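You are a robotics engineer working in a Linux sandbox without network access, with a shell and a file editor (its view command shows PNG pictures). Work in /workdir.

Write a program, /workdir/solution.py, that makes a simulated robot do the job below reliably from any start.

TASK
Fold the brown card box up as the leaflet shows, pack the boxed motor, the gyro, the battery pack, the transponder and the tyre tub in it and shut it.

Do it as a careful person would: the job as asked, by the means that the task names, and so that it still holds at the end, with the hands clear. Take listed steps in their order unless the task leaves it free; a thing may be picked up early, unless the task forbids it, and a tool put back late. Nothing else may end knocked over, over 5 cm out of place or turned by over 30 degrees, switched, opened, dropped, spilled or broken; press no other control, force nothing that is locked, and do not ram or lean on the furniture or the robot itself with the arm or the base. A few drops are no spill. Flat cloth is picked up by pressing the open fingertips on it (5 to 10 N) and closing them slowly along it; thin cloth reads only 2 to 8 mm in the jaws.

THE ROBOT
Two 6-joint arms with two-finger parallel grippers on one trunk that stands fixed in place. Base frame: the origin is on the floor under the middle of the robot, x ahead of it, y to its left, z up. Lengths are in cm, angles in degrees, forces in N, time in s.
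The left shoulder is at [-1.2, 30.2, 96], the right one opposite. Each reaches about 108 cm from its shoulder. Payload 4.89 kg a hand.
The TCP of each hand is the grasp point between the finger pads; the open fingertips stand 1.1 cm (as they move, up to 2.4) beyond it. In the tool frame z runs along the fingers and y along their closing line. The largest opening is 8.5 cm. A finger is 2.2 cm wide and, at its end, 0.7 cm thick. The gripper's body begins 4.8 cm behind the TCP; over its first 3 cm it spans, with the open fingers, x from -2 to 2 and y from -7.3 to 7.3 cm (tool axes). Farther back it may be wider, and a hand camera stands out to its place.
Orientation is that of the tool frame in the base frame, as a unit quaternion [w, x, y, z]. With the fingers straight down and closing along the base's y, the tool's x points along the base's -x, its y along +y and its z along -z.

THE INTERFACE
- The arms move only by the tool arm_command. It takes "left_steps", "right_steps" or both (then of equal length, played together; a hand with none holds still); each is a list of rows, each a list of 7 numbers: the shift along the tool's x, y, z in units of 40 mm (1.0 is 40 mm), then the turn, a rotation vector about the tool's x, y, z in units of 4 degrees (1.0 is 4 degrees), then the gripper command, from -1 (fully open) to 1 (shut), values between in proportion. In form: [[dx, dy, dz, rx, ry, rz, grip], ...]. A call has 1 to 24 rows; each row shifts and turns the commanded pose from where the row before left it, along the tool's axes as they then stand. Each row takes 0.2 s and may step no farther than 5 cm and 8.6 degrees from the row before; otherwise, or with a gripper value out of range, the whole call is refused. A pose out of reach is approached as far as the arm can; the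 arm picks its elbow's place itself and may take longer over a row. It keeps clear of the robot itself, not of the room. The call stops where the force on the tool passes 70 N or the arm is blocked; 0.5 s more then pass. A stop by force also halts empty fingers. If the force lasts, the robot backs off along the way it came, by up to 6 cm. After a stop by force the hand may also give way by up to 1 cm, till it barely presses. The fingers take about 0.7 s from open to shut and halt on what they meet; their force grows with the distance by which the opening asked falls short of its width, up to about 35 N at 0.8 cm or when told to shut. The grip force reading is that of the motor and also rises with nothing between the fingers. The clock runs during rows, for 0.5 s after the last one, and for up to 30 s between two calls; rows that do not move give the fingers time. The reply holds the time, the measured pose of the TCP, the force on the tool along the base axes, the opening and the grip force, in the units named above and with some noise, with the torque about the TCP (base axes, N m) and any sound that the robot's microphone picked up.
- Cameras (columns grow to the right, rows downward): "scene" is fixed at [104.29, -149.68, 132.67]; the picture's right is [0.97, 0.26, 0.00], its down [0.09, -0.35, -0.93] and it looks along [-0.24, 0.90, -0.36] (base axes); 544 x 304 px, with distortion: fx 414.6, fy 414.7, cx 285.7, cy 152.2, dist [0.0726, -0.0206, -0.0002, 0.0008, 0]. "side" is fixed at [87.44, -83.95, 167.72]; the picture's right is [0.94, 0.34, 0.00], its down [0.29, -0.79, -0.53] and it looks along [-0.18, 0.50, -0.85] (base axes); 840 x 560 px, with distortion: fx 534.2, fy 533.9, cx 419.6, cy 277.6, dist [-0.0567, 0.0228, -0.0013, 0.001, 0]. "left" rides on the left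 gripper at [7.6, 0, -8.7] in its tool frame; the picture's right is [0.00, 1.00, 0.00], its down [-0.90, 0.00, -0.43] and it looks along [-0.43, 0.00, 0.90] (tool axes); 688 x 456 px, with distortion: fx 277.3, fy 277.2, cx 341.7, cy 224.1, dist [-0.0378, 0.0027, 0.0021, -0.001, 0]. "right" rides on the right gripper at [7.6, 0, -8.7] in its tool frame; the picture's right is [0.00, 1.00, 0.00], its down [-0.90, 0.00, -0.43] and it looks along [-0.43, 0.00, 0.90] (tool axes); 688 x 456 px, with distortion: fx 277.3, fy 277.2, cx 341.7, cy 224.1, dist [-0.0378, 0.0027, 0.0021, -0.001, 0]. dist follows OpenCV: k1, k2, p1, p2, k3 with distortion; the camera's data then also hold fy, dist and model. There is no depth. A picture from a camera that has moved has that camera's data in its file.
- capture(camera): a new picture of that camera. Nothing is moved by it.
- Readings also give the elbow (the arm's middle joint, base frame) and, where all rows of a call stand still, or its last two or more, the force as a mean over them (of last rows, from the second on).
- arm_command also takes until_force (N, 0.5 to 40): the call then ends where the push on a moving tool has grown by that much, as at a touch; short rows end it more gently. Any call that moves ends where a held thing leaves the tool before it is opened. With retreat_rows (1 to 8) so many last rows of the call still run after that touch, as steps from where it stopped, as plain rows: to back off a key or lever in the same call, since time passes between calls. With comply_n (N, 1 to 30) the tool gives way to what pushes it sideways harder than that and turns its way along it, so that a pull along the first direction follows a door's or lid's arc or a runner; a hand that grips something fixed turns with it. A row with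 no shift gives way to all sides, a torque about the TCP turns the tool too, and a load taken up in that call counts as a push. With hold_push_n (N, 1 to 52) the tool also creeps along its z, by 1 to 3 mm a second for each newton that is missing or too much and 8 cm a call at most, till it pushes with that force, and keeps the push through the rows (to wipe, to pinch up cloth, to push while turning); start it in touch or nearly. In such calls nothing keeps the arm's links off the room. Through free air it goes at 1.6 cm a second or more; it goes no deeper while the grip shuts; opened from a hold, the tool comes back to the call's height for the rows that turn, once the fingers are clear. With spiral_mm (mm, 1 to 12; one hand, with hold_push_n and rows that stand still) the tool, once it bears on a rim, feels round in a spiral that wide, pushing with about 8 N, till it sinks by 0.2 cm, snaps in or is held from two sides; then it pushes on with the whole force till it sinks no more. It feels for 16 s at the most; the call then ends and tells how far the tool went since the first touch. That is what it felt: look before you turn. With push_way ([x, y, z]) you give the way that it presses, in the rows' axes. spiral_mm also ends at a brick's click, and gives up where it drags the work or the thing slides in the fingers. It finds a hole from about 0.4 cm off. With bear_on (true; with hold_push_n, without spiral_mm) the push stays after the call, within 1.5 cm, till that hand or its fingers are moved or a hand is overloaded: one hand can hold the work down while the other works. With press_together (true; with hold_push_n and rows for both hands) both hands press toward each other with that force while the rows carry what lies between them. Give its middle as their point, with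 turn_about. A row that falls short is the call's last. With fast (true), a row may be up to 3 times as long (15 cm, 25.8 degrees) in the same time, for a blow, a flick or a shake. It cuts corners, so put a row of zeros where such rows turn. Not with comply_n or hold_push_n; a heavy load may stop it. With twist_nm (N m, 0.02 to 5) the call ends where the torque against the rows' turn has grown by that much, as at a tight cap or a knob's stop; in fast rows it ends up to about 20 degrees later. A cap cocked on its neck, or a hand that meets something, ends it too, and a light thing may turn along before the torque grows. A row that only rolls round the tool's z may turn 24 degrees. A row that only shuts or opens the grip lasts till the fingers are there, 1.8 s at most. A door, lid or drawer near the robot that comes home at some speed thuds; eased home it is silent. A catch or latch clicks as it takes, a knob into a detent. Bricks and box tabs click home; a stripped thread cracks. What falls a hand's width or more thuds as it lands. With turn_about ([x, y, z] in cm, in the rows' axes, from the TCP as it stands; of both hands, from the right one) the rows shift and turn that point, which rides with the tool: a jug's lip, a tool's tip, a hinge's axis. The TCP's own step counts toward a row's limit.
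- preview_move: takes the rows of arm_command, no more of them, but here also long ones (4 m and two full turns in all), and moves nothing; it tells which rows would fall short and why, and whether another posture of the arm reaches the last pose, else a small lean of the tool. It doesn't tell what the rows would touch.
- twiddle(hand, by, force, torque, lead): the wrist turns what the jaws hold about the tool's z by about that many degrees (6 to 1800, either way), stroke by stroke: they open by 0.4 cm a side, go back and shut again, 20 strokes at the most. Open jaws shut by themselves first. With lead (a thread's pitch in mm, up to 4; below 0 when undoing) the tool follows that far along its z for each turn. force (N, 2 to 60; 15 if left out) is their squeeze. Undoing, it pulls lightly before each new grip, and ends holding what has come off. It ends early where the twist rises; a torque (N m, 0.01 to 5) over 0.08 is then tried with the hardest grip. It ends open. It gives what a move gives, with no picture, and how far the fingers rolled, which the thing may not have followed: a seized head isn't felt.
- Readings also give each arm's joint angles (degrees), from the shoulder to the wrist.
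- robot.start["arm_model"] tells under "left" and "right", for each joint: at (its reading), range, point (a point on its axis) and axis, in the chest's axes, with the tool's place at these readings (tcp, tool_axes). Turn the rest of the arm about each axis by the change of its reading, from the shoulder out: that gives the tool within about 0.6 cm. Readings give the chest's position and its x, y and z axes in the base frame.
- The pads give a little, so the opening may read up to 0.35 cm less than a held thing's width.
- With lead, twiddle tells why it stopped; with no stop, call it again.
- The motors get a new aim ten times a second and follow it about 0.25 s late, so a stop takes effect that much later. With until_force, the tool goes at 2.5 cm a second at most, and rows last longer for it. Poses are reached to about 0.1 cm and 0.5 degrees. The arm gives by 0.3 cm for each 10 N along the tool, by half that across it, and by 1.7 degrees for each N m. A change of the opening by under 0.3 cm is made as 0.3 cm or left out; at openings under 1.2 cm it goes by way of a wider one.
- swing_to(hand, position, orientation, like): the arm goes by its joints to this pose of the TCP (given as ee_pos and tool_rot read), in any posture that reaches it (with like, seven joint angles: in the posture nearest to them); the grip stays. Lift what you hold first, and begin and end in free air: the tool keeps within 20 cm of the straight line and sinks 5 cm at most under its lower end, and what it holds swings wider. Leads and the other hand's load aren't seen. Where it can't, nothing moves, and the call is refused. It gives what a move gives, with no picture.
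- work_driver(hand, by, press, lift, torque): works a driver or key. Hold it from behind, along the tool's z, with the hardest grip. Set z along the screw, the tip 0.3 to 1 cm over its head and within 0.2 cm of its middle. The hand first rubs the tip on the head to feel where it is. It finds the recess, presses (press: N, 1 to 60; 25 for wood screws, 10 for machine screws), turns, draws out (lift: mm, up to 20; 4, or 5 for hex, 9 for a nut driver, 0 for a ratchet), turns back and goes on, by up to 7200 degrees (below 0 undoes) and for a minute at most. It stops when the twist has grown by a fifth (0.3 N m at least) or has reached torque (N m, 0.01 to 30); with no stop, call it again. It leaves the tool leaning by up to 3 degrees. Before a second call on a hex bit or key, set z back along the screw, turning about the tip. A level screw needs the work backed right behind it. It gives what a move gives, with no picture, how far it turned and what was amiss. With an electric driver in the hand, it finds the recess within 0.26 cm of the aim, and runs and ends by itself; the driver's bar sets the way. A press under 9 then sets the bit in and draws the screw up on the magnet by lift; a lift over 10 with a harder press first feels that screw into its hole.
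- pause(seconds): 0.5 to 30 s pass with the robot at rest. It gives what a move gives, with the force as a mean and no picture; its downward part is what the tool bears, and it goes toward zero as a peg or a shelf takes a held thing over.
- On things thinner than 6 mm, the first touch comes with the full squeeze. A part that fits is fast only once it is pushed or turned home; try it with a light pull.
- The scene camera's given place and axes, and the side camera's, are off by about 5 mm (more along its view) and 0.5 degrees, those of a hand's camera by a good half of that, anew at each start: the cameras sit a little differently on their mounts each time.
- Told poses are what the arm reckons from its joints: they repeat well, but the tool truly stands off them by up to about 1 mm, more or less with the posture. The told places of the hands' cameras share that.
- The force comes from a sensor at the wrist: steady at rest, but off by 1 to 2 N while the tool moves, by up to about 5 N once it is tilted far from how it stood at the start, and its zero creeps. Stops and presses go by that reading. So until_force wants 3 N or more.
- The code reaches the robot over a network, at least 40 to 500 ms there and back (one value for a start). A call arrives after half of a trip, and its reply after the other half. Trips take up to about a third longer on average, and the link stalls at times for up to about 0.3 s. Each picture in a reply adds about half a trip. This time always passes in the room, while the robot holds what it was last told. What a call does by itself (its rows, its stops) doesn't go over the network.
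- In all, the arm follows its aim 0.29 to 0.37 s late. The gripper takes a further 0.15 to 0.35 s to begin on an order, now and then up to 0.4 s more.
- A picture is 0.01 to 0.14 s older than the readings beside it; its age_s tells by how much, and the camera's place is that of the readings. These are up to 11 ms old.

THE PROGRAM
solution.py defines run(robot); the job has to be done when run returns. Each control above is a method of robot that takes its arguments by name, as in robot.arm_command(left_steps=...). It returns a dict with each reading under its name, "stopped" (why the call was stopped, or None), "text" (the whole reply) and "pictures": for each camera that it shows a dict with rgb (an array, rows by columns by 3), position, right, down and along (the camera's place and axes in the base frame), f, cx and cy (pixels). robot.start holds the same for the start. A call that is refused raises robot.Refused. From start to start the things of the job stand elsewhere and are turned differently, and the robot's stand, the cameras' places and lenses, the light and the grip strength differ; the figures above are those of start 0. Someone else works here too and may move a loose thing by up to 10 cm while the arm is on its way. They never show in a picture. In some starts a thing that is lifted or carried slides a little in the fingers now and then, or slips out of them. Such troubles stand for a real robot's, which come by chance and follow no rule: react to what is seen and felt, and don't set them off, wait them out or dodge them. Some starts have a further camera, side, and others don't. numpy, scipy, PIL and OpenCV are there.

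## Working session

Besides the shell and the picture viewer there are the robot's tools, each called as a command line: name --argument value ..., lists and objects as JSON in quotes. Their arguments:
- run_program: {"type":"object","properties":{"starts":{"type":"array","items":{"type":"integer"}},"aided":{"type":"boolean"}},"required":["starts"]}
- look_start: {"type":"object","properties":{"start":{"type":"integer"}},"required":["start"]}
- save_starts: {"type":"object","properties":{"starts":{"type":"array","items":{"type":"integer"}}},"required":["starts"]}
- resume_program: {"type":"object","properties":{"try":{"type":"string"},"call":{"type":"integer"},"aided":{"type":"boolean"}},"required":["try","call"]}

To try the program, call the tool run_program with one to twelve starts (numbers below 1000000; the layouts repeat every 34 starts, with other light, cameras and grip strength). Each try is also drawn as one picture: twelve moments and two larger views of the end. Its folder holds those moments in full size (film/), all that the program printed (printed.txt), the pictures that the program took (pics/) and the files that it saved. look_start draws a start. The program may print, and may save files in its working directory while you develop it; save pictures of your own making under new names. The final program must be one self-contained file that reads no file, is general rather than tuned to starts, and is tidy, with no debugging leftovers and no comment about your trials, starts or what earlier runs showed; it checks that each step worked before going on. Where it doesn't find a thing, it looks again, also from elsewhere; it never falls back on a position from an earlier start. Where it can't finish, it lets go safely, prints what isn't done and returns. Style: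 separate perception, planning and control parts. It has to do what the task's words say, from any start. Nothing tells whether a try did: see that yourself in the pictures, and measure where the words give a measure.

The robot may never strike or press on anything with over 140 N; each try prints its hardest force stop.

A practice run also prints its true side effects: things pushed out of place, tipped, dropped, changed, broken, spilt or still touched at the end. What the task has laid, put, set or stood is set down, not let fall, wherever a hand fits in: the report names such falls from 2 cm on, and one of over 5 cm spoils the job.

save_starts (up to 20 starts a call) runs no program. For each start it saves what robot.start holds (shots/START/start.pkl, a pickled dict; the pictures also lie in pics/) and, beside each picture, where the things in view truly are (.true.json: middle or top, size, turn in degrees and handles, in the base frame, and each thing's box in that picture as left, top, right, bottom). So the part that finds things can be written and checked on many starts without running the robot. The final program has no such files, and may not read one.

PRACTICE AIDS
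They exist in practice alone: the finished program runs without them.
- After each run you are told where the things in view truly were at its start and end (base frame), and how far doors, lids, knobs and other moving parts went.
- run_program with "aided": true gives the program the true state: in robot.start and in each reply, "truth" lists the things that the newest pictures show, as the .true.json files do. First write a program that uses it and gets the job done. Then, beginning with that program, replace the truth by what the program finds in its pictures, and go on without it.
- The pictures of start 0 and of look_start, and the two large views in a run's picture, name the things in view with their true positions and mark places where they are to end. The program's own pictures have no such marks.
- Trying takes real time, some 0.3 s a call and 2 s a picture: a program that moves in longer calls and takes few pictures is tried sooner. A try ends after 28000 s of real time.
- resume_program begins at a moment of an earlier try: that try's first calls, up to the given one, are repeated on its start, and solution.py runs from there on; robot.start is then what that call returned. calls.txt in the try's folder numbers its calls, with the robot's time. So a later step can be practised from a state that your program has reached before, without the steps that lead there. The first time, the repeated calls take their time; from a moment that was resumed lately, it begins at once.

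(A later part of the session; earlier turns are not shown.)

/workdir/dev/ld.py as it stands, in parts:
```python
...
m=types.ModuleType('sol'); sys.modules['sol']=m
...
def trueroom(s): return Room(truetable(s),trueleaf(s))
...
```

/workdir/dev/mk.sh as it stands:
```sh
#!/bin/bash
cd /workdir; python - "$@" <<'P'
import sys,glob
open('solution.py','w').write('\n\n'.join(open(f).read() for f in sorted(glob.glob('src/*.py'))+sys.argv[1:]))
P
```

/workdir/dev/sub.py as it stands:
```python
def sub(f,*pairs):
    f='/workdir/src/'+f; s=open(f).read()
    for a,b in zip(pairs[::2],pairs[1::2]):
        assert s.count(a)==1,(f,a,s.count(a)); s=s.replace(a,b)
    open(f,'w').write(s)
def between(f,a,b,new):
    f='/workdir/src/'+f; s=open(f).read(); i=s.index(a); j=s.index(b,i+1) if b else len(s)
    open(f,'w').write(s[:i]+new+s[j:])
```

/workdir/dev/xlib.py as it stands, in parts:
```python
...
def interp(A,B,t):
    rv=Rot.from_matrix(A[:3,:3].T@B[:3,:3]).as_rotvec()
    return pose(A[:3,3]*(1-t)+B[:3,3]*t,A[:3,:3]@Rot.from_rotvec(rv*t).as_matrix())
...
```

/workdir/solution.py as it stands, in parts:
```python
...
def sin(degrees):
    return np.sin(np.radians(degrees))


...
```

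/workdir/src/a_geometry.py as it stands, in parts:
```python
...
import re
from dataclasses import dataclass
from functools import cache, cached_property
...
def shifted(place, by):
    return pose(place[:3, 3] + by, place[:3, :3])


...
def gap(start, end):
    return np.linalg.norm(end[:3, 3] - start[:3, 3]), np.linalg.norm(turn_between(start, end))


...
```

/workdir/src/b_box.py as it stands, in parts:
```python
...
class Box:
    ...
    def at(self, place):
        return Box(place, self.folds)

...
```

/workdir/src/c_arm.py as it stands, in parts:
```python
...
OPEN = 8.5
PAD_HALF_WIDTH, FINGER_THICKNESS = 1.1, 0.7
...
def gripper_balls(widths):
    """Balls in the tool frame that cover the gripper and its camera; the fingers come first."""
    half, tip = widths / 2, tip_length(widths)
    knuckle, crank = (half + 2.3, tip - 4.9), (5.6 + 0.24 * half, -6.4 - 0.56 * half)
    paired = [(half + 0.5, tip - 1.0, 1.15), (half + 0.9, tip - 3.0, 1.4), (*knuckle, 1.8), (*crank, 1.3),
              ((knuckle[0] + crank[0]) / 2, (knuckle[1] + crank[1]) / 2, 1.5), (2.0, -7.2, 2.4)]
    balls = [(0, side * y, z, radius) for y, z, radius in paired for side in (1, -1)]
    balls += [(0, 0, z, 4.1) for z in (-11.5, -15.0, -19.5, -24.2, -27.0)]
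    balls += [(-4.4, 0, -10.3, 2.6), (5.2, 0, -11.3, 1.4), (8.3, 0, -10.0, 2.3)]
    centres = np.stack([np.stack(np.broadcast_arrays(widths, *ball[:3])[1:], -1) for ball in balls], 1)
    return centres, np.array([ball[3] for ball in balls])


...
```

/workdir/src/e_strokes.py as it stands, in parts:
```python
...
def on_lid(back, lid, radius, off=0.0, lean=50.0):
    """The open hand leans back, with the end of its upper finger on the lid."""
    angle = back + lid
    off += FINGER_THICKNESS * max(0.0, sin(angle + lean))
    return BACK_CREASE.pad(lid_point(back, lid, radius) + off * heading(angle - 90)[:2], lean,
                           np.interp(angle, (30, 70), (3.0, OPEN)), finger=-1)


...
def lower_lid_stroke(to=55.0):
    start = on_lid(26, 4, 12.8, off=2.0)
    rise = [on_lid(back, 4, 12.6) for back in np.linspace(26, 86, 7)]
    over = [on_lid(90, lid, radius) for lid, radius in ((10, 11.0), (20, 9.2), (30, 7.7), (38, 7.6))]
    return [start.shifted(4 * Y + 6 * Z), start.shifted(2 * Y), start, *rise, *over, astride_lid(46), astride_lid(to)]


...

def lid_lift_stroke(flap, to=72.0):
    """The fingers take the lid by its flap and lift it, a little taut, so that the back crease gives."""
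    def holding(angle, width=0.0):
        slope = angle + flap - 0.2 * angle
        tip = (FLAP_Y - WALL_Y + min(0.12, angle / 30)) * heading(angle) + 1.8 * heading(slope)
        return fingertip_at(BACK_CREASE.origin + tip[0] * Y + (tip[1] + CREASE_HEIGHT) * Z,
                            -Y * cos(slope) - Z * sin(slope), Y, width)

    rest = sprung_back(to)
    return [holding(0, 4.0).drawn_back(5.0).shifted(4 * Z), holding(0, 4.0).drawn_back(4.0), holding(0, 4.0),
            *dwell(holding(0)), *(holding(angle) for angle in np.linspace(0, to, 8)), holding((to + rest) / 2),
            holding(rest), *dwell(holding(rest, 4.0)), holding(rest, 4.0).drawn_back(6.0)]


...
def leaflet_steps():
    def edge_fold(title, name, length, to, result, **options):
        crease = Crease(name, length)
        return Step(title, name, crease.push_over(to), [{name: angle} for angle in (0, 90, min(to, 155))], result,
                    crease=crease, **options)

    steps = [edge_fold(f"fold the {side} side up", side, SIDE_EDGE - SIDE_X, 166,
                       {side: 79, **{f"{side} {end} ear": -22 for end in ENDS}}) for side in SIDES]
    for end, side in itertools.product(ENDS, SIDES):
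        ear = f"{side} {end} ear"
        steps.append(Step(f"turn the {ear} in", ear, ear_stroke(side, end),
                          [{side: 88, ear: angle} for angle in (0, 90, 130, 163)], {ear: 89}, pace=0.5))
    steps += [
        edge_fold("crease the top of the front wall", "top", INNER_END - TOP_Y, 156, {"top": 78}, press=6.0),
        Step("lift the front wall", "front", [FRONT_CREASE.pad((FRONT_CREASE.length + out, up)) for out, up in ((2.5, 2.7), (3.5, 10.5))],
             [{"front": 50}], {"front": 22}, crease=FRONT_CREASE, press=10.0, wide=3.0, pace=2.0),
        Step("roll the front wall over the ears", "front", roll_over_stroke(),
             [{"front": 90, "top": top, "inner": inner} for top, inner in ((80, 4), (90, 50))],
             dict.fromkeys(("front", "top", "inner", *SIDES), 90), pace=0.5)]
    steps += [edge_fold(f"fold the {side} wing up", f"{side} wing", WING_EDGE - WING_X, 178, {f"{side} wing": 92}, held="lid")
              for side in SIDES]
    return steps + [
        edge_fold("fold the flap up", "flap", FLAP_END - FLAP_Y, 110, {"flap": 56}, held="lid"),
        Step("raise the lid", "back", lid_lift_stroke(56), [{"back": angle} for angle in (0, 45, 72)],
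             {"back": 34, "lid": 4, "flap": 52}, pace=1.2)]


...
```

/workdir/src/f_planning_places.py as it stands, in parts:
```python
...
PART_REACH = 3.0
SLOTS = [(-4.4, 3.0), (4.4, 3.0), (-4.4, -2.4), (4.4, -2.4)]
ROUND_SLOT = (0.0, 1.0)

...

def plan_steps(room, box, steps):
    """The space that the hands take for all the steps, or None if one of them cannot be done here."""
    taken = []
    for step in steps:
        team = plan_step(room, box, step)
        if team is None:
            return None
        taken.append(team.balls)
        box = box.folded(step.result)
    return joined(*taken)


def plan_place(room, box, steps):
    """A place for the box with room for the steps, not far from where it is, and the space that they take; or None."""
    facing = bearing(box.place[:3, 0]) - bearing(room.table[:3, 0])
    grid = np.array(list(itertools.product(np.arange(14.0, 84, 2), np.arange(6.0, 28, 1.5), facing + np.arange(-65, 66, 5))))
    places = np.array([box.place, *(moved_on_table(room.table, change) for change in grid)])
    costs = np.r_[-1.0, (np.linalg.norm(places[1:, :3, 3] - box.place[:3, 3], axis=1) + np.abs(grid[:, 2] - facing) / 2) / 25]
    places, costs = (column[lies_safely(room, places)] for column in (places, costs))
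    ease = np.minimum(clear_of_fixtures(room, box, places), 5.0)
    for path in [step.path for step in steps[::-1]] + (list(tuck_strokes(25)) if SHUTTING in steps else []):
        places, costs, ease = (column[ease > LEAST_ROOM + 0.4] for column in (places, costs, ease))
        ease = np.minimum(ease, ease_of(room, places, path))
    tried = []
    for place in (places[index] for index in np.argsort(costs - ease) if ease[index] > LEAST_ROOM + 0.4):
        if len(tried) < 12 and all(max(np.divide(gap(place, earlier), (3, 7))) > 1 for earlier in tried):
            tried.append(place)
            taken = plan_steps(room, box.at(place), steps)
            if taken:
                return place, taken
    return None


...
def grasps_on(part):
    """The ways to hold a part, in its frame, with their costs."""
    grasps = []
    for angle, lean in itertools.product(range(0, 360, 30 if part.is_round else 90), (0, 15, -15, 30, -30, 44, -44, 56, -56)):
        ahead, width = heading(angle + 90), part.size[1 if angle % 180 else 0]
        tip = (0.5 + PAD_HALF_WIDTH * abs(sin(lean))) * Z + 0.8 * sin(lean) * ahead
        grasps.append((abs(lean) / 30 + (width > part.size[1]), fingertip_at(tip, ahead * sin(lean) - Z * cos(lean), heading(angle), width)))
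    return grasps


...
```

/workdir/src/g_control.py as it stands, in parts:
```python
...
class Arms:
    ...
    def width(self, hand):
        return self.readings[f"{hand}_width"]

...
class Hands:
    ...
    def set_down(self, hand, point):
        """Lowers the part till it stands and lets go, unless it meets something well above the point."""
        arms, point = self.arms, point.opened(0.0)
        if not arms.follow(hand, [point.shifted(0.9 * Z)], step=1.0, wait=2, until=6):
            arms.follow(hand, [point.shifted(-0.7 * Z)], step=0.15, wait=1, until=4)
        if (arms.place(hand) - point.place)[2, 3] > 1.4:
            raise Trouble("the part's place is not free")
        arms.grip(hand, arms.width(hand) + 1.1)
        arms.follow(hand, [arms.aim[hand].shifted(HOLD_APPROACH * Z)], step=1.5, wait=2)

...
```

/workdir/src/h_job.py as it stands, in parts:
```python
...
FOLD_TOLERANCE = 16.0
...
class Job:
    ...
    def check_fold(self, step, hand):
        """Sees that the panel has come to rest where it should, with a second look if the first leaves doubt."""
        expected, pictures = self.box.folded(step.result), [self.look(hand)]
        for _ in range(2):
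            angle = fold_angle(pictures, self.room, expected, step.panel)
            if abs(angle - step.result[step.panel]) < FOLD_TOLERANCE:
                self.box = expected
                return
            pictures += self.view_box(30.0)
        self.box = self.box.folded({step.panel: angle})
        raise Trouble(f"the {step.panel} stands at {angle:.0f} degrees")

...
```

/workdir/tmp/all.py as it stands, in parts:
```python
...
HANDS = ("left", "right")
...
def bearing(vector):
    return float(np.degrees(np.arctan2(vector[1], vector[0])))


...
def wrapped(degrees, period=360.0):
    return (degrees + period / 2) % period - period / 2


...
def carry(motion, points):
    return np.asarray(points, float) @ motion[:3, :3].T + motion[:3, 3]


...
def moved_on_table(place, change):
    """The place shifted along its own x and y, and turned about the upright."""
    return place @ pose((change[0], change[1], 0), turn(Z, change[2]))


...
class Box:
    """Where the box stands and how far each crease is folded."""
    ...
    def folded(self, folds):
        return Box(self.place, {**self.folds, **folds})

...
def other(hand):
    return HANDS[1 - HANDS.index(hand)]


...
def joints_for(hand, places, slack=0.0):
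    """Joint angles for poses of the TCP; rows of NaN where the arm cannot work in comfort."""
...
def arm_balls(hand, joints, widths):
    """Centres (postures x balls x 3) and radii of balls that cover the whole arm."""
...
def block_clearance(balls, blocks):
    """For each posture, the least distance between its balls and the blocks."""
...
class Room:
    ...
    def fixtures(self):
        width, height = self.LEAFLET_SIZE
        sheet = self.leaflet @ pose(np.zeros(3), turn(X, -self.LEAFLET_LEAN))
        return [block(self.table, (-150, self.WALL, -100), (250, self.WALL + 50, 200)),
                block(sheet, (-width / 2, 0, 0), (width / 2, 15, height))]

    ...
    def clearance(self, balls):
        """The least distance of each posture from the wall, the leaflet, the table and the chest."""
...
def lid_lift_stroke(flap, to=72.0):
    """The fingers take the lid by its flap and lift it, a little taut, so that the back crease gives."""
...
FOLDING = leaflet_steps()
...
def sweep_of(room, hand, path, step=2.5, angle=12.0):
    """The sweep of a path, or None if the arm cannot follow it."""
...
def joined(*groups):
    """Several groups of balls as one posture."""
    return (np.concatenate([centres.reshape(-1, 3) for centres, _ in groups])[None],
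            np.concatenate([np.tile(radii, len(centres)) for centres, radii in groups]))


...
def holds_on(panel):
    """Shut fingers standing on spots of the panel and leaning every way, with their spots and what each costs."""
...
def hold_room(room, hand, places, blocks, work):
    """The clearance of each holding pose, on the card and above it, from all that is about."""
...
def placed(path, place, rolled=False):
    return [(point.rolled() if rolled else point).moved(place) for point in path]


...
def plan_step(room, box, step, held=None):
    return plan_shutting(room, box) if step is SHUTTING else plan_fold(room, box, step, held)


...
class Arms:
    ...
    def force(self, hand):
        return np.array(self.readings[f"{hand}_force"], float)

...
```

```bash
cd /workdir && cat > tmp/t1.py <<'E'
exec(open('/workdir/dev/ld.py').read())
room=trueroom(0)
path=m.lid_lift_stroke(56,42)
place=moved_on_table(room.table,(44,12,15))
p=placed(path,place,False); j=joints_for('left',[q.place for q in p]); print(j)
b=arm_balls('left',j,[q.width for q in p]); c,r=b
print(room.clearance(b))
print((c[:,4:,2]-r[4:]).min(1)-74,(c[:,4:,2]-r[4:]).argmin(1))
for f in room.fixtures(): print(block_clearance(b,[f]))
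E
python tmp/t1.py
```

```text
[[ 10.97  60.49  42.84  90.93  58.09 -22.58]
 [ 11.33  62.87  45.51  96.19  58.01 -22.17]
 [ 12.77  64.43  47.74 100.87  57.72 -20.51]
 [ 12.71  64.35  47.66 100.68  57.73 -20.58]
 [ 12.71  64.35  47.66 100.68  57.73 -20.58]
 [ 12.71  64.35  47.66 100.68  57.73 -20.58]
 [ 12.71  64.35  47.66 100.68  57.73 -20.58]
 [ 12.71  64.35  47.66 100.68  57.73 -20.58]
 [ 14.02  61.94  48.21 101.4   62.03 -18.16]
 [ 15.63  59.83  48.35 101.75  66.41 -15.72]
 [ 17.44  58.09  48.   101.66  70.89 -13.31]
 [ 19.45  56.75  47.17 101.14  75.46 -10.91]
 [ 21.63  55.85  45.82 100.19  80.11  -8.5 ]
 [ 23.97  55.42  43.92  98.79  84.83  -6.05]
 [ 26.45  55.52  41.42  96.91  89.6   -3.55]
 [ 21.96  55.76  45.58 100.02  80.78  -8.15]
 [ 17.99  57.66  47.81 101.56  72.19 -12.62]
 [ 18.03  57.73  47.91 101.74  72.19 -12.58]
 [ 18.03  57.73  47.91 101.74  72.19 -12.58]
 [ 18.03  57.73  47.91 101.74  72.19 -12.58]
 [ 18.03  57.73  47.91 101.74  72.19 -12.58]
 [ 16.78  55.64  43.31  94.65  72.28 -13.9 ]]
[-4.6  -4.6  -4.6  -4.6  -4.6  -4.6  -4.6  -4.6  -4.6  -4.6  -4.6  -4.3  -4.3  -1.81  1.06 -4.14 -4.4  -4.36 -4.36 -4.36 -4.36 -4.6 ]
[4.   4.   1.5  2.62 2.62 2.62 2.62 2.62 4.   4.   4.   4.   4.   4.   4.   4.   4.   4.   4.   4.   4.   4.  ] [38 38  0  0  0  0  0  0 38 38 38 38 38 38 38 38 38 38 38 38 38 38]
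[-4.6  -4.6  -4.6  -4.6  -4.6  -4.6  -4.6  -4.6  -4.6  -4.6  -4.6  -4.3  -4.3  -1.81  1.06 -4.14 -4.4  -4.36 -4.36 -4.36 -4.36 -4.6 ]
[-4.1  -4.1  -4.2  -4.2  -4.2  -4.2  -4.2  -4.2  -4.1  -4.1  -4.1  -2.18 -1.3   0.12  2.7  -1.3  -3.47 -3.47 -3.47 -3.47 -3.47 -3.44]
```

```bash
cd /workdir && cat > tmp/t1.py <<'E'
exec(open('/workdir/dev/ld.py').read())
room=trueroom(0)
for to in (42,55,72):
    path=m.lid_lift_stroke(56,to)
    for x,v,yaw in ((42,13,-3),(44,12,15),(44,9,15),(50,12,0),(40,12,25),(60,14,-4)):
        place=moved_on_table(room.table,(x,v,90+yaw))
        out=[]
        for hand in HANDS:
            for r in (False,True):
                p=placed(path,place,r); j=joints_for(hand,[q.place for q in p])
                sw=sweep_of(room,hand,p)
                out.append((hand[0],int(r),''.join('x' if np.isnan(a[0]) else '.' for a in j),None if sw is None else round(float(sw.room),1)))
        print(to,x,v,yaw,out)
place=moved_on_table(room.table,(44,12,105))
p=placed(m.lid_lift_stroke(56,72),place,False); print(joints_for('left',[q.place for q in p],slack=30))
E
python tmp/t1.py
```

```text
42 42 13 -3 [('l', 0, '......................', 4.5), ('l', 1, '......................', 4.5), ('r', 0, '......................', 4.5), ('r', 1, 'xxxxxxxxxxxx....xxxxxx', None)]
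42 44 12 15 [('l', 0, '......................', 4.5), ('l', 1, '......................', 4.5), ('r', 0, '......................', 4.5), ('r', 1, '......................', 4.5)]
42 44 9 15 [('l', 0, '......................', 4.5), ('l', 1, '......................', 4.5), ('r', 0, '......................', 4.5), ('r', 1, '......................', 4.5)]
42 50 12 0 [('l', 0, '......................', 4.5), ('l', 1, '......................', 4.5), ('r', 0, '......................', 4.5), ('r', 1, 'xx....................', None)]
42 40 12 25 [('l', 0, '......................', 4.1), ('l', 1, '......................', 4.1), ('r', 0, 'xxxxxxxxxx............', None), ('r', 1, 'xxxxxxxxxx............', None)]
42 60 14 -4 [('l', 0, '......................', 4.5), ('l', 1, '......................', 4.5), ('r', 0, '......................', 4.5), ('r', 1, '......................', 4.5)]
55 42 13 -3 [('l', 0, '......................', 4.5), ('l', 1, '......................', 4.5), ('r', 0, '......................', 4.5), ('r', 1, 'xxxxxxxxxxx.....xxxxxx', None)]
55 44 12 15 [('l', 0, '......................', 4.5), ('l', 1, '......................', 4.5), ('r', 0, '......................', 4.5), ('r', 1, '......................', 4.5)]
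55 44 9 15 [('l', 0, '......................', 4.5), ('l', 1, '......................', 4.5), ('r', 0, '......................', 4.5), ('r', 1, '......................', 4.5)]
55 50 12 0 [('l', 0, '......................', 4.5), ('l', 1, '......................', 4.5), ('r', 0, '......................', 4.5), ('r', 1, 'xx....................', None)]
55 40 12 25 [('l', 0, '......................', 4.1), ('l', 1, '......................', 4.1), ('r', 0, 'xxxxxxxxx.............', None), ('r', 1, 'xxxxxxxxx.............', None)]
55 60 14 -4 [('l', 0, '..............x.......', None), ('l', 1, '..............x.......', None), ('r', 0, '......................', 4.5), ('r', 1, '......................', 4.5)]
72 42 13 -3 [('l', 0, '......................', 4.5), ('l', 1, '......................', 4.5), ('r', 0, '......................', 4.5), ('r', 1, 'xxxxxxxxxx............', None)]
72 44 12 15 [('l', 0, '..............x.......', None), ('l', 1, '..............x.......', None), ('r', 0, '......................', 4.5), ('r', 1, '......................', 4.5)]
72 44 9 15 [('l', 0, '..............x.......', None), ('l', 1, '..............x.......', None), ('r', 0, '......................', 4.5), ('r', 1, '......................', 4.5)]
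72 50 12 0 [('l', 0, '..............x.......', None), ('l', 1, '..............x.......', None), ('r', 0, '......................', 4.5), ('r', 1, 'xx....................', None)]
72 40 12 25 [('l', 0, '......................', 4.1), ('l', 1, '......................', 4.1), ('r', 0, 'xxxxxxxxx.............', None), ('r', 1, 'xxxxxxxxx.............', None)]
72 60 14 -4 [('l', 0, '............xxxx......', None), ('l', 1, '............xxxx......', None), ('r', 0, '......................', 4.5), ('r', 1, '......................', 4.5)]
[[ 51.36  26.7  122.14 180.98 101.75 107.96]
 [ 51.12  33.85 121.78 187.81 101.62 107.75]
 [ 50.2   39.79 118.44 190.56 101.13 106.96]
 [ 50.23  39.55 118.58 190.47 101.15 106.99]
 [ 50.23  39.55 118.58 190.47 101.15 106.99]
 [ 50.23  39.55 118.58 190.47 101.15 106.99]
 [ 50.23  39.55 118.58 190.47 101.15 106.99]
 [ 50.23  39.55 118.58 190.47 101.15 106.99]
 [ 48.85  32.46 114.46 171.48  98.08 107.09]
 [ 47.34  28.91 106.95 152.65  95.15 106.58]
 [ 45.85  28.88  96.68 134.52  92.53 105.65]
 [ 44.45  32.05  83.81 116.91  90.27 104.45]
 [ 43.19  38.25  67.92  99.21  88.37 103.09]
 [ 42.08  48.05  47.05  80.05  86.82 101.66]
 [   nan    nan    nan    nan    nan    nan]
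 [ 42.84  40.78  62.28  93.64  87.87 102.66]
 [ 44.99  30.45  89.16 123.76  91.11 104.95]
 [ 44.98  30.57  89.23 123.96  91.11 104.94]
 [ 44.98  30.57  89.23 123.96  91.11 104.94]
 [ 44.98  30.57  89.23 123.96  91.11 104.94]
 [ 44.98  30.57  89.23 123.96  91.11 104.94]
 [ 45.09  26.52  85.88 116.55  91.12 105.05]]
```

```bash
cd /workdir && cat dev/e5.py dev/e6.py; sed -n 1,200p runs/036_start0/printed.txt | grep -n "hold\|>>" | head -30; cat dev/dbg.py
```

```text
def run(robot):
    arms=Arms(robot); room=room45(); hands=Hands(arms,room); note(arms); resume_hold(hands,'right')
    box=true_box(arms,{'left':71,'right':71,**{f'{s} {e} ear':88 for s in SIDES for e in ENDS}})
    edge_fold(hands,box,ROLL_CREASE,'top',152,FLOOR,press=6,states=[{'top':a} for a in(0,90,150)],watch=FW,marks=(9,))
    box=box.folded({'top':80})
    edge_fold(hands,box,FRONT_CREASE,'front',0,FLOOR,press=10,states=[{'front':50}],watch=FW,wide=3)
    box=box.folded({'front':24})
    path=roll_over_stroke()
    hand,_,rolled=hands.prepare(box,[path],FLOOR,blocks_of(box,[{'front':90,'top':a,'inner':b} for a,b in((80,4),(90,50))]),box.blocks())
    path=placer(box,rolled)(path); print(len(path))
    staged(arms,box,hand,path,(10,12,15,17,19,21,23,24),FW,step=.6,angle=3)
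    arms.grip(hand,4); arms.follow(hand,[arms.aim[hand].shifted(8*Z)],step=2); sn(arms,box,*FW,cam=hand)
def run(robot):
    arms=Arms(robot); box=Box(pose([62.8,-23.7,74],turn(Z,41.9)),{})
    st(arms,box,'left'); st(arms,box,'right'); sn(arms,box,'left side'); arms.look('left'); arms.look('right'); arms.look('scene')
2:left wing hold left tip[ 4.   18.99  0.77] err[ 0.03 -0.02  1.25] F[-3.4 10.  30. ] w0.0
6:     >> [0, 0, 0, 21, 0] shift [0.14 0.01 0.2 ] 0.0 0
8:     >> [0, 0, 0, 172, 0] shift [0.14 0.01 0.2 ] 0.0 0
9:     >> [0, 0, 0, 92, 0] shift [0.14 0.01 0.2 ] 0.0 0
11:right wing hold right tip[ 0.02 16.    1.14] err[ 0.03 -0.02  0.94] F[-4.8  4.1 28.5] w0.0
15:     >> [0, 0, 0, 92, 22] shift [-0.07 -0.07  0.2 ] 0.2 0
17:     >> [0, 0, 0, 92, 172] shift [-0.07 -0.07  0.2 ] 0.2 0
18:     >> [0, 0, 0, 92, 92] shift [-0.07 -0.07  0.2 ] 0.2 0
20:flap hold right tip[ 0.09 16.05  1.14] err[ 0.04 -0.05  0.94] F[-4.5  3.1 28.7] w0.0
24:     >> [0, 0, 19, 92, 92] shift [ 0.15 -0.13  0.2 ] 0.3 0
26:     >> [0, 0, 103, 92, 92] shift [ 0.15 -0.13  0.2 ] 0.3 0
27:     >> [0, 0, 56, 92, 92] shift [ 0.15 -0.13  0.2 ] 0.3 0
30:     >> [36, 9, 47, None, None] shift [-0.  -0.   0.1] 0.2 0
32:     >> [12, 0, 52, None, None] shift [ 0.07 -0.07  0.1 ] 0.2 0
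34:     >> [38, 8, 52, None, None] shift [ 0.07 -0.07  0.1 ] 0.2 0
36:hold right tip[ 0.03 -7.79  5.3 ] err[ 0.04 -0.2   1.31] F[-4.   0.6 29.9] w0.0
38:     >> [90, 48, 52, 92, 92] shift [ 0.07 -0.07  0.4 ] 0.3 2
39:     >> [90, 46, 52, 92, 92] shift [ 0.1  -0.49  0.1 ] 0.3 0
41:     >> [90, 60, 52, 92, 92] shift [ 0.11 -0.63  0.1 ] 0.3 0
44:     >> [90, 60, 89, 92, 92] shift [ 0.11 -0.63  0.1 ] 0.3 0
46:     >> [90, 61, 111, 92, 92] shift [ 0.11 -0.63  0.1 ] 0.3 0
49:     >> [90, 64, 111, 92, 92] shift [ 0.11 -0.63  0.1 ] 0.3 0
51:     >> [90, 68, 111, 92, 92] shift [ 0.11 -0.63  0.1 ] 0.3 0
52:     >> [90, 72, 65, 92, 92] shift [ 0.11 -0.63  0.1 ] 0.3 0
54:     >> [90, 86, 36, 92, 92] shift [ 0.04 -0.71  0.1 ] 0.3 0
56:     >> [86, 75, 62, 92, 92] shift [ 0.05 -0.85  0.1 ] 0.3 0
57:     >> [86, 75, 62, 92, 92] shift [ 0.05 -0.85  0.1 ] 0.3 0
np.set_printoptions(precision=2, suppress=True, linewidth=200)
TRUTH={}
def note(arms):
    for t in arms.readings.get('truth') or []: TRUTH[t['name']]=t
def angles(arms):
    return {t['name'].replace('brown card box ',''):round(t['now']) for t in arms.readings.get('truth') or [] if 'now' in t}
def snap(arms,cam='side',tag=''):
    arms.look(cam); note(arms); b=TRUTH['brown card box']
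    print('  >>',tag,angles(arms),b['centre'],b['yaw'],b['tilt'])
def st(arms,box,h,tag=''):
    M=np.linalg.inv(box.place)@arms.place(h); E=box.place[:3,:3].T@(arms.place(h)[:3,3]-arms.aim[h].place[:3,3])
    print(f"{tag} {h} tip{M[:3,3]+M[:3,2]*tip_length(min(8.5,arms.width(h)))} err{E} F{(box.place[:3,:3].T@arms.force(h)).round(1)} w{arms.width(h)}")
def room45(d=0,lu=70):
    T=pose(heading(45)*(14.5+d)+74*Z,turn(Z,-45))
    return Room(T,T@pose([lu,35.7,0]))
FLOOR=[(x,y) for x in(-5,0,5) for y in(-3.5,0,3.5)]
LID=[(x,y) for x in(-4,0,4) for y in(16,19,22)]
def placer(box,rolled):
    return lambda path:[(p.rolled() if rolled else p).moved(box.place) for p in path]
def blocks_of(box,states): return sum((box.folded(f).blocks(without=('floor','lid','back')) for f in states),[])
def edge_fold(hands,box,cr,name,to,spots,press=9.0,stroke2=None,states=None,watch=(),marks=(),wide=.8,z0=-.04,lift_to=52.):
    arms=hands.arms
    top=cr.pad((cr.length+wide,FREE_HEIGHT)); low=cr.pad((cr.length+wide,0.7))
    push=stroke2 or cr.push_over(to or 50)
    path=[top,low,*cr.lift(),*push,push[-1].shifted(6*Z)]
    hand,_,rolled=hands.prepare(box,[path],spots,blocks_of(box,states or [{name:a} for a in(0,90,to)]),box.blocks())
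    st(arms,box,other(hand),name+' hold'); P=placer(box,rolled); out=box.place[:3,:3]@cr.outward
    arms.follow(hand,P([low]),step=2.5,wait=2); f0=arms.settle(hand)
    arms.follow(hand,P([cr.pad((cr.length+0.5,z0))]),step=.3,wait=3); fz=(arms.force(hand)-f0)[2]
    arms.follow(hand,P([cr.pad((cr.length-0.1,z0+max(0,fz-2)/30))]),step=.15,wait=3)
    ok=arms.press(hand,-out,press,f0,most=1.0); st(arms,box,hand,f'edge {ok} fz{fz:.1f}')
    f=np.dot(arms.force(hand)-f0,out)
    e=np.dot(arms.aim[hand].place[:3,3]-P([cr.pad((cr.length,0))])[0].place[:3,3],out)+f/24; print('edge off',round(e,2))
    S=lambda path:[p.shifted(e*out) for p in P(path)]
    lift=S(cr.lift(0.5,lift_to)); lift[1]=S([cr.pad(cr.face(6,cr.length-press/24))])[0]
    arms.follow(hand,lift[1:9],step=.3,wait=2); st(arms,box,hand,'lift')
    arms.follow(hand,lift[9:],step=1); push=S(push)
    sn(arms,box,*watch,cam=hand)
    if not to: arms.follow(hand,[lift[-1].shifted(2*out),lift[-1].shifted(3*out+8*Z)],step=2); return
    n=len(push)-6
    staged(arms,box,hand,push,(*marks,n),watch,step=.6)
    arms.follow(hand,push[n:]+[push[-1].shifted(6*Z)],step=1.2)
    sn(arms,box,*watch,cam=hand)
    return hand
def true_box(arms,folds={},cam='side'):
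    arms.look(cam); note(arms); b=TRUTH['brown card box']; c=np.array(b['centre'],float); c[2]=74; yaw=b['yaw']; ds=[]
    for t in arms.readings['truth']:
        loc={'back wall':(0,7.4),'left side':(-9.65,0),'right side':(9.65,0),'front wall':(0,-7.4)}.get(t['name'][15:])
        if loc: ds.append(np.clip(wrapped(bearing(np.array(t['pivot'])-c)-bearing(loc)-yaw),-.5,.5))
    if ds: yaw+=np.mean(ds)
    print('  box',c,round(yaw,1),{k:v for k,v in angles(arms).items() if abs(v)>1})
    return Box(pose(c,turn(Z,yaw)),dict(folds))
def drag(hands,box,goal,force,step,at=(0,2),hand='right'):
    arms=hands.arms
    p=fingertip_at(np.array([*at,CARD]),-Z,X,OPEN)
    opts=[sweep_of(hands.room,hand,[q.moved(box.place).shifted(8*Z),q.moved(box.place),q.moved(goal)]) for q in(p,p.rolled())]
    w=max((o for o in opts if o),key=lambda o:o.room); a,b,c=w.path
    hands.travel(hand,a,box.blocks())
    arms.follow(hand,[b.shifted(.6*Z)],step=2.5,wait=2); f0=arms.settle(hand)
    arms.follow(hand,[b.shifted(-.2*Z)],step=.3,wait=3); arms.press(hand,-Z,force,f0); st(arms,box,hand,'drag')
    c=c.shifted((arms.aim[hand].place[2,3]-c.place[2,3])*Z)
    arms.follow(hand,[c],step=step,wait=2); st(arms,box,hand,'drag')
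    arms.follow(hand,[c.shifted(8*Z)],step=2.5)
def sn(arms,box,*names,cam='side'):
    arms.look(cam); note(arms); a=angles(arms)
    for c in ('side','scene','left','right'):
        if c!=cam and any(n not in a for n in names[:2]): arms.look(c); note(arms); a.update(angles(arms))
    b=TRUTH['brown card box']
    print('     >>',[a.get(n) for n in names],'shift',carry(np.linalg.inv(box.place),b['centre']),round(b['yaw']-bearing(box.place[:3,0]),1),b['tilt'])
def ear_fold(hands,box,side,end,marks=()):
    arms=hands.arms; n=f'{side} {end} ear'; path=ear_stroke(side,end)
    hand,_,rolled=hands.prepare(box,[path],FLOOR,blocks_of(box,[{side:88,n:a} for a in(0,90,130,163)]),box.blocks())
    path=placer(box,rolled)(path)
    arms.follow(hand,path[1:2],step=2.5); i=2
    for j in (*marks,19):
        arms.follow(hand,path[i:j],step=.5,angle=3,wait=3); i=j; st(arms,box,hand,f'{n} {j}'); sn(arms,box,side+' side',n,cam=hand)
    arms.follow(hand,path[19:],step=1.5,angle=6); sn(arms,box,side+' side',n,cam=hand)
def resume_hold(hands,hand):
    arms=hands.arms; arms.aim[hand].width=0.; hands.hold=(hand,arms.aim[hand]); arms.aim[hand]=arms.aim[hand].shifted(-1.5*Z)
FW=['front wall','wall top','inner wall','left side','right side','left front ear','right front ear']
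def staged(arms,box,hand,path,marks,watch,cam='side',**kw):
    i=0
    for j in marks:
        arms.follow(hand,path[i:j],wait=3,**kw); i=j; st(arms,box,hand,j)
        sn(arms,box,*watch,cam=cam)
def spy(robot):
    orig=robot.arm_command
    def f(**k):
        r=orig(**k)
        for l in r['text'].split('\n'):
            if not re.match(r'(left|right)[_ ](ee_pos|tool_rot|mean|force|torque|width|grasp|joint|elbow)|chest|clock|hardest|stops so',l) and len(l)>3: print('TXT',l[:130])
        return r
    robot.arm_command=f
LW=['back wall','lid','lid flap','left lid wing','right lid wing']
BUILT={'left':90,'right':90,'front':90,'top':90,'inner':90,**{f'{s} {e} ear':90 for s in SIDES for e in ENDS}}
```

```bash
cd /workdir && cat > tmp/t1.py <<'E'
exec(open('/workdir/dev/ld.py').read())
room=trueroom(0)
folds={}
for s in FOLDING[:-1]: folds.update(s.result)
step=FOLDING[-1]
for to in (42,55,72):
    path=m.lid_lift_stroke(56,to)
    for x,v,yaw in ((42,13,-3),(44,12,15),(50,12,0),(60,14,-4)):
        box=Box(moved_on_table(room.table,(x,v,90+yaw)),folds)
        blocks=[b for f in step.passes for b in box.folded(f).blocks(without=('floor',))]
        out=[]
        for hand in HANDS:
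            for r in (False,True):
                sw=sweep_of(room,hand,placed(path,box.place,r))
                if sw:
                    places,spots,costs=holds_on('floor')
                    out.append((hand[0],int(r),round(float(hold_room(room,other(hand),box.place@places,blocks,sw).max()),1),round(float(hold_room(room,other(hand),box.place@places,[room.fixtures()[0]],sw).max()),1)))
        print(to,x,v,yaw,out)
E
python tmp/t1.py
```

```text
42 42 13 -3 [('l', 0, 4.4, 10.0), ('l', 1, 4.4, 10.0), ('r', 0, 0.6, 0.4)]
42 44 12 15 [('l', 0, 4.2, 10.0), ('l', 1, 4.2, 10.0), ('r', 0, 1.4, 6.6), ('r', 1, 1.4, 4.8)]
42 50 12 0 [('l', 0, 4.2, 10.0), ('l', 1, 4.2, 10.0), ('r', 0, 0.3, 0.6)]
42 60 14 -4 [('l', 0, 4.2, 10.0), ('l', 1, 4.2, 10.0), ('r', 0, -2.1, 0.6), ('r', 1, -2.1, 0.6)]
55 42 13 -3 [('l', 0, 4.2, 10.0), ('l', 1, 4.2, 10.0), ('r', 0, 0.6, 0.4)]
55 44 12 15 [('l', 0, 4.2, 9.7), ('l', 1, 4.2, 10.0), ('r', 0, 1.4, 6.6), ('r', 1, 1.4, 4.8)]
55 50 12 0 [('l', 0, 4.2, 10.0), ('l', 1, 4.2, 10.0), ('r', 0, 0.3, 0.6)]
55 60 14 -4 [('r', 0, -2.1, 0.6), ('r', 1, -2.1, 0.6)]
72 42 13 -3 [('l', 0, 3.1, 9.7), ('l', 1, 3.3, 9.7), ('r', 0, 0.6, 0.4)]
72 44 12 15 [('r', 0, 1.4, 6.6), ('r', 1, 1.4, 4.7)]
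72 50 12 0 [('r', 0, 0.3, 0.6)]
72 60 14 -4 [('r', 0, -2.1, 0.6), ('r', 1, -2.1, 0.6)]
```

```bash
cd /workdir && cat > tmp/p1.py <<'E'
exec(open('/workdir/dev/sub.py').read())
sub('e_strokes.py',
 'def lid_lift_stroke(flap, to=72.0):','def lid_lift_stroke(flap, to=55.0):',
 'np.interp(angle, (30, 70), (3.0, OPEN))','np.interp(angle, (16, 70), (0.0, OPEN))',
 '''    start = on_lid(26, 4, 12.8, off=2.0)
    rise = [on_lid(back, 4, 12.6) for back in np.linspace(26, 86, 7)]''',
 '''    start = on_lid(12, 2, 12.8, off=1.0)
    rise = [on_lid(back, 4, 12.6) for back in np.linspace(16, 86, 8)]''',
 'return [start.shifted(4 * Y + 6 * Z), start.shifted(2 * Y), start,','return [start.shifted(5 * Y + 9 * Z), start.shifted(3 * Y + Z), start,',
 '''[{"back": angle} for angle in (0, 45, 72)],
             {"back": 34, "lid": 4, "flap": 52}, pace=1.2)]''','''[{"back": angle} for angle in (0, 30, 55)],
             {"back": 18, "lid": 2, "flap": 52}, pace=1.2)]''')
between('f_planning_places.py','def plan_steps','def plan_place','''def plan_steps(room, box, steps, hitches):
    """The space that the hands take for all the steps, or None if one of them cannot be done here.

    hitches counts how often each step could not be done at other places; the likeliest to fail are tried first.
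    """
    boxes = dict(zip(steps, itertools.accumulate(steps, lambda before, step: before.folded(step.result), initial=box)))
    taken = []
    for step in sorted(steps, key=lambda step: -hitches[step]):
        team = plan_step(room, boxes[step], step)
        if team is None:
            hitches[step] += 1
            return None
        taken.append(team.balls)
    return joined(*taken)


''')
sub('f_planning_places.py','''    tried = []
''','''    tried, hitches = [], Counter()
''','''len(tried) < 12 and all(max(np.divide(gap(place, earlier), (3, 7))) > 1 for earlier in tried):''',
'''len(tried) < 50 and all(max(np.divide(gap(place, earlier), (3, 7))) > 1 for earlier in tried):''',
'plan_steps(room, box.at(place), steps)','plan_steps(room, box.at(place), steps, hitches)')
sub('a_geometry.py','from dataclasses','from collections import Counter\nfrom dataclasses')
sub('h_job.py','abs(angle - step.result[step.panel]) < FOLD_TOLERANCE','abs(angle - step.result[step.panel]) < min(FOLD_TOLERANCE, 0.45 * step.result[step.panel])')
E
python tmp/p1.py && (python dev/fake.py "[0]" & python dev/fake.py "[4]"; wait) 2>&1 | tail -20
```

```text
4 cal4 tyrR0h5>9,19 Sl47,10,9 Sl45,8,9 Sl44,8,9 cal4 r3 l4 l4 l4 r0 l0 l3 l3 l3 r3 r4 r4 r3 boxL0h5>73,9 boxL0h5>73,9 boxL0h5>73,9 boxL0h5>73,9 boxL0h5>73,9 boxL0h5>73,9 boxL0h5>73,9 boxL0h5>73,9 boxL0h5>73,9 boxL0h5>73,9 boxL0h5>73,9 boxL0h5>73,9 boxL0h5>73,9 boxL0h5>73,9 boxL0h5>73,9 [Stopped: the parts do not go into the box. Not done: pack the boxed motor; pack the gyro; ] | sim 899 calls 341 pics 81 cpu 60
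0 cal4 traL0h5>7,23 tyrL0h5>7,5 Sr51,14,-4 Sr49,12,-4 cal4 r3 r3 r3 r3 l3 r3 r3 r3 r3 r3 l4 l4 l2 gyrR15h5>73,25 gyrR0h5>73,25 gyrR0h5>73,25 gyrR0h5>73,25 gyrR0h5>73,25 gyrR0h5>73,25 gyrR0h5>73,25 gyrR0h5>73,25 gyrR0h5>73,25 gyrR0h5>73,25 gyrR0h5>73,25 gyrR0h5>73,25 gyrR0h5>73,25 gyrR0h5>73,25 gyrR0h5>73,25 [Stopped: the parts do not go into the box. Not done: pack the boxed motor; pack the gyro; ] | sim 891 calls 328 pics 78 cpu 78
```

```bash
cd /workdir && cat > tmp/p1.py <<'E'
exec(open('/workdir/dev/sub.py').read())
sub('c_arm.py','(half + 2.3, tip - 4.9)','(half + 1.7, tip - 5.2)','(*knuckle, 1.8)','(*knuckle, 1.7)')
sub('f_planning_places.py','[(-4.4, 3.0), (4.4, 3.0), (-4.4, -2.4), (4.4, -2.4)]','[(-1.3, 3.4), (4.0, 3.4), (-1.3, -2.4), (4.0, -2.4)]',
 'ROUND_SLOT = (0.0, 1.0)','ROUND_SLOT = (-5.8, 0.3)','(0.5 + PAD_HALF_WIDTH * abs(sin(lean)))','(0.75 + 0.8 * abs(sin(lean)))')
sub('g_control.py','arms.width(hand) + 1.1','arms.width(hand) + 1.0')
E
python tmp/p1.py && (python dev/fake.py "[0]" & python dev/fake.py "[4]"; wait) 2>&1 | tail -20
```

```text
4 cal4 tyrR0h5>9,19 Sl47,10,9 Sl45,8,9 Sl44,8,9 cal4 r3 l4 l4 l4 r0 l0 l3 l3 l4 r3 r4 r4 r3 boxL15h8 traR0h8 gyrL30h8 [Mishap: no hand can take the battery pack.] [Mishap: no hand can take the battery pack.] [Mishap: no hand can take the battery pack.] [Mishap: no hand can take the battery pack.] [Mishap: no hand can take the battery pack.] [Stopped: no success in 5 tries. Not done: pack the battery pack; pack the tyre tub; shut t] | sim 716 calls 240 pics 67 cpu 31
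0 cal4 traL0h5>5,23 tyrL0h5>5,5 Sr50,14,-4 Sr47,12,-4 Sr46,12,-4 cal4 r3 r4 r4 r4 r0 r3 r3 r3 r4 r3 l4 l4 l0 gyrR15h8 batR15h8 traR0h13 [Mishap: the right arm has no free way.] traR0h13 boxR30h8 tyrR0h13 l3 OK | sim 863 calls 280 pics 71 cpu 40
```

```bash
cd /workdir && cat > dev/w.py <<'E'
import time as _time, traceback as _tb
np.set_printoptions(precision=2, suppress=True, linewidth=200)
_L=open('log.txt','a'); _S={'calls':0,'truth':{},'job':None,'clock':0}
def log(*a): _L.write(f"[{_S['calls']} {_S['clock']:.0f}s] "+' '.join(map(str,a))+'\n'); _L.flush()
_print=print
def print(*a): _print(f"[{_S['calls']}]",*a); log('PRINT',*a)
def _angles(): return {t['name'].replace('brown card box ',''):round(t['now']) for t in _S.get('now',[]) if 'now' in t}
def _boxerr(box):
    b=_S['truth'].get('brown card box')
    if not b or box is None: return ''
    return f"boxerr {carry(np.linalg.inv(box.place),b['centre'])[:2]} {wrapped(b['yaw']-bearing(box.place[:3,0])):.1f}"
def _rel(job,p):
    M=np.linalg.inv(job.room.table)@p; return f"({M[0,3]:.1f},{M[1,3]:.1f},{bearing(M[:3,0]):.0f})"
def _wrap(owner,name,before=None,after=None):
    f=getattr(owner,name) if not isinstance(owner,dict) else owner[name]
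    def g(*a,**k):
        if before: log(name,before(*a,**k))
        t=_time.process_time()
        try: r=f(*a,**k)
        except Trouble as e: log(name,'TROUBLE',e); raise
        if after: log(name,'->',after(r,*a,**k),f'cpu{_time.process_time()-t:.0f}')
        return r
    if isinstance(owner,dict): owner[name]=g
    else: setattr(owner,name,g)
def _parterr(part,place):
    t=_S['truth'].get(part.name)
    return f"{part.name} err {np.array(t['centre'][:2])-place[:2,3]} {wrapped(t['yaw']-bearing(place[:3,0]),180):.0f}" if t else part.name
_G=globals()
_wrap(Job,'survey',None,lambda r,j,*a,**k:_boxerr(j.box)+' at '+_rel(j,j.box.place)+' '+'; '.join(_parterr(p,q) for p,q in j.loose.items()))
_wrap(Job,'track',None,lambda r,j,h,*a,**k:h+' '+_boxerr(j.box))
_wrap(Job,'slide',lambda j,s,*a:s.hand+' from '+_rel(j,j.box.place),lambda r,j,s,*a:_rel(j,j.box.place)+_boxerr(j.box))
_wrap(Job,'settle_in',None,lambda r,j:_boxerr(j.box))
_wrap(Job,'take_up',lambda j,s:'======== '+s.title,lambda r,j,s:f"{r.hand} rolled {r.rolled} hold {r.hold.place[:3,3]} lean {np.degrees(np.arccos(min(1,-r.hold.place[2,2]))):.0f}")
_wrap(Job,'move_part',lambda j,t,*a,**k:f"======== {t.part.name} {t.hand} lean {np.degrees(np.arccos(min(1,-t.grasp.place[2,2]))):.0f} h{t.height} {_rel(j,t.start)} > {_rel(j,t.goal)} {k}",lambda r,j,t,*a,**k:_parterr(t.part,t.goal))
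_wrap(_G,'fold_angle',None,lambda r,p,room,box,name,*a,**k:f"{name} {r} n{len(p)} truth {_angles()}")
_wrap(_G,'plan_place',None,lambda r,room,box,steps,*a:f"{len(steps)} steps "+(_rel(_S['job'],r[0]) if r else 'none'))
_wrap(_G,'find_part',None,lambda r,pic,room,part,*a,**k:pic.camera+' '+(_parterr(part,r[0])+f' doubt {r[1]:.2f}' if r else part.name+' none'))
_wrap(Hands,'lift_edge',None,lambda r,s,h,c,place,*a:f"felt {(np.linalg.inv(place)@r)[:2,3]}")
_wrap(Arms,'press',None,lambda r,s,h,way,force,unl,*a,**k:f"{h} {r} want {force} got {-np.dot(s.force(h)-unl,way):.1f}")
_wrap(Arms,'grip',None,lambda r,s,h,w,*a,**k:f"{h} {w:.1f} got {s.width(h)}")
_init=Job.__init__
def _ji(s,robot): _S['job']=s; _init(s,robot)
Job.__init__=_ji
_run=run
def _spy(robot):
    for nm in('arm_command','capture'):
        def f(_o=getattr(robot,nm),_n=nm,**k):
            r=_o(**k); _S['calls']+=1; _S['clock']=r.get('clock',0)
            if _n=='capture':
                _S['now']=r.get('truth') or []
                for t in _S['now']: _S['truth'][t['name']]=t
            else:
                fs={h:np.round(r[h+'_force'],0) for h in HANDS if k.get(h+'_steps')}
                if r['stopped']: log('STOP',r['stopped'][:150],fs)
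                elif any(np.linalg.norm(v)>45 for v in fs.values()): log('FORCE',fs)
                for l in r['text'].split('\n'):
                    if not re.match(r'(left|right)[_ ](ee_pos|tool_rot|mean|force|torque|width|grasp|joint|elbow)|chest|clock|hardest|stops so|truth',l) and len(l)>3 and not r['stopped']: log('TXT',l[:150])
            return r
        setattr(robot,nm,f)
def run(robot):
    _spy(robot)
    try: _run(robot)
    except Exception: log(_tb.format_exc()); raise
    log('END cpu',_time.process_time())
E
dev/mk.sh dev/w.py; (nohup python dev/fake.py "range(1,34)" > tmp/fake1.txt 2>&1 &)
```

```text
(no output)
```

run_program --starts '[0]' --aided true

```text
start 0: the program ran to its end; ended at 243 s after 100 calls; force stops 0; side effects: none; picture: runs/042_start0/film.png
truly, at the start (base frame, cm): brown card box middle [80.3, -33.7, 74.1], turned 41.0 degrees; boxed motor middle [106.7, -54.8, 75.2], turned 19.0 degrees; brown card box inside top [80.2, -33.6, 74.3], turned 41.0 degrees; gyro middle [102.7, -35.6, 75.0], turned 107.0 degrees; battery pack middle [97.3, -52.7, 75.2], turned 117.0 degrees; transponder middle [43.2, 2.0, 75.0], turned 131.0 degrees; tyre tub middle [45.0, -9.5, 75.1], turned 168.0 degrees; brown card box lid flap middle [61.7, -12.1, 74.1], turned to 0.0 degrees (shut 90.0, open 0.0); brown card box lid middle [67.6, -19.0, 74.1], turned to 0.0 degrees (shut 90.0, open 0.0); brown card box right lid wing middle [75.9, -11.5, 74.1], turned to 0.0 degrees (shut 90.0, open 0.0); brown card box left lid wing middle [59.0, -26.0, 74.1], turned to 0.0 degrees (shut 90.0, open 0.0); card box leaflet middle [89.8, -9.1, 88.5], turned -45.0 degrees; brown card box back wall middle [73.8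, -26.1, 74.1], turned to -0.0 degrees (shut 90.0, open 0.0); brown card box left back ear middle [64.6, -34.1, 74.1], turned to 0.0 degrees (shut 90.0, open 0.0); brown card box right back ear middle [83.1, -18.2, 74.1], turned to 0.0 degrees (shut 90.0, open 0.0); brown card box left side middle [71.0, -41.7, 74.1], turned to 0.0 degrees (shut 90.0, open 0.0)
truly, at the end (base frame, cm): brown card box middle [69.5, -30.8, 74.1], turned 40.0 degrees; boxed motor middle [106.7, -54.8, 75.2], turned 19.0 degrees; brown card box inside top [69.4, -30.6, 74.3], turned 40.0 degrees; gyro middle [102.7, -35.6, 75.0], turned 107.0 degrees; battery pack middle [97.3, -52.7, 75.2], turned 117.0 degrees; transponder middle [43.2, 2.0, 75.0], turned 131.0 degrees; tyre tub middle [35.6, -6.5, 75.1], turned 169.0 degrees; brown card box back wall middle [63.1, -23.2, 74.2], turned to 0.0 degrees (shut 90.0, open 0.0); brown card box right back ear middle [72.4, -15.3, 74.2], turned to 0.4 degrees (shut 90.0, open 0.0); brown card box right side middle [78.9, -22.9, 74.2], turned to 0.4 degrees (shut 90.0, open 0.0); brown card box lid middle [57.0, -16.0, 74.2], turned to -0.0 degrees (shut 90.0, open 0.0); brown card box front wall middle [76.0, -38.4, 74.2], turned to 0.0 degrees (shut 90.0, open 0.0); brown card box right lid wing middle [65.2, -8.5, 74.2], turned to 0.0 degrees (shut 90.0, open 0.0); brown card box left back ear middle [53.8, -31.1, 74.2], turned to 0.3 degrees (shut 90.0, open 0.0); brown card box left side middle [60.2, -38.7, 74.2], turned to 0.2 degrees (shut 90.0, open 0.0); brown card box right front ear middle [85.3, -30.5, 74.2], turned to -0.0 degrees (shut 90.0, open 0.0)
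truly, parts that move: brown card box lid flap turns from 90 (shut) to 0 (open) degrees: 0 at the start, 0 to 0 on the way, 0 at the end; brown card box lid turns from 90 (shut) to 0 (open) degrees: 0 at the start, -0.1 to 0 on the way, -0 at the end; brown card box right lid wing turns from 90 (shut) to 0 (open) degrees: 0 at the start, 0 to 0 on the way, 0 at the end; brown card box left lid wing turns from 90 (shut) to 0 (open) degrees: 0 at the start, 0 to 0 on the way, 0 at the end; brown card box back wall turns from 90 (shut) to 0 (open) degrees: -0 at the start, -0 to 0.1 on the way, 0 at the end; brown card box left back ear turns from 90 (shut) to 0 (open) degrees: 0 at the start, 0 to 0.3 on the way, 0.3 at the end; brown card box right back ear turns from 90 (shut) to 0 (open) degrees: 0 at the start, 0 to 0.4 on the way, 0.4 at the end; brown card box left side turns from 90 (shut) to 0 (open) degrees: 0 at the start, 0 to 0.3 on the way, 0.2 at the end
[61] Mishap: the box is not where it was.
[72] Mishap: the box is not where it was.
[79] Mishap: the box is not where it was.
[86] Mishap: the box is not where it was.
[99] Mishap: the box is not where it was.
[100] Stopped: no success in 5 tries. Not done: fold the left side up; fold the right side up; turn the left front ear in; turn the right front ear in; turn the left back ear in; turn the right back ear in; crease the top of the front wall; lift the front wall; roll the front wall over the ears; fold the left wing up; fold the right wing up; fold the flap up; raise the lid; pack the boxed motor; pack the gyro; pack the battery pack; pack the transponder; pack the tyre tub; shut the box.
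```

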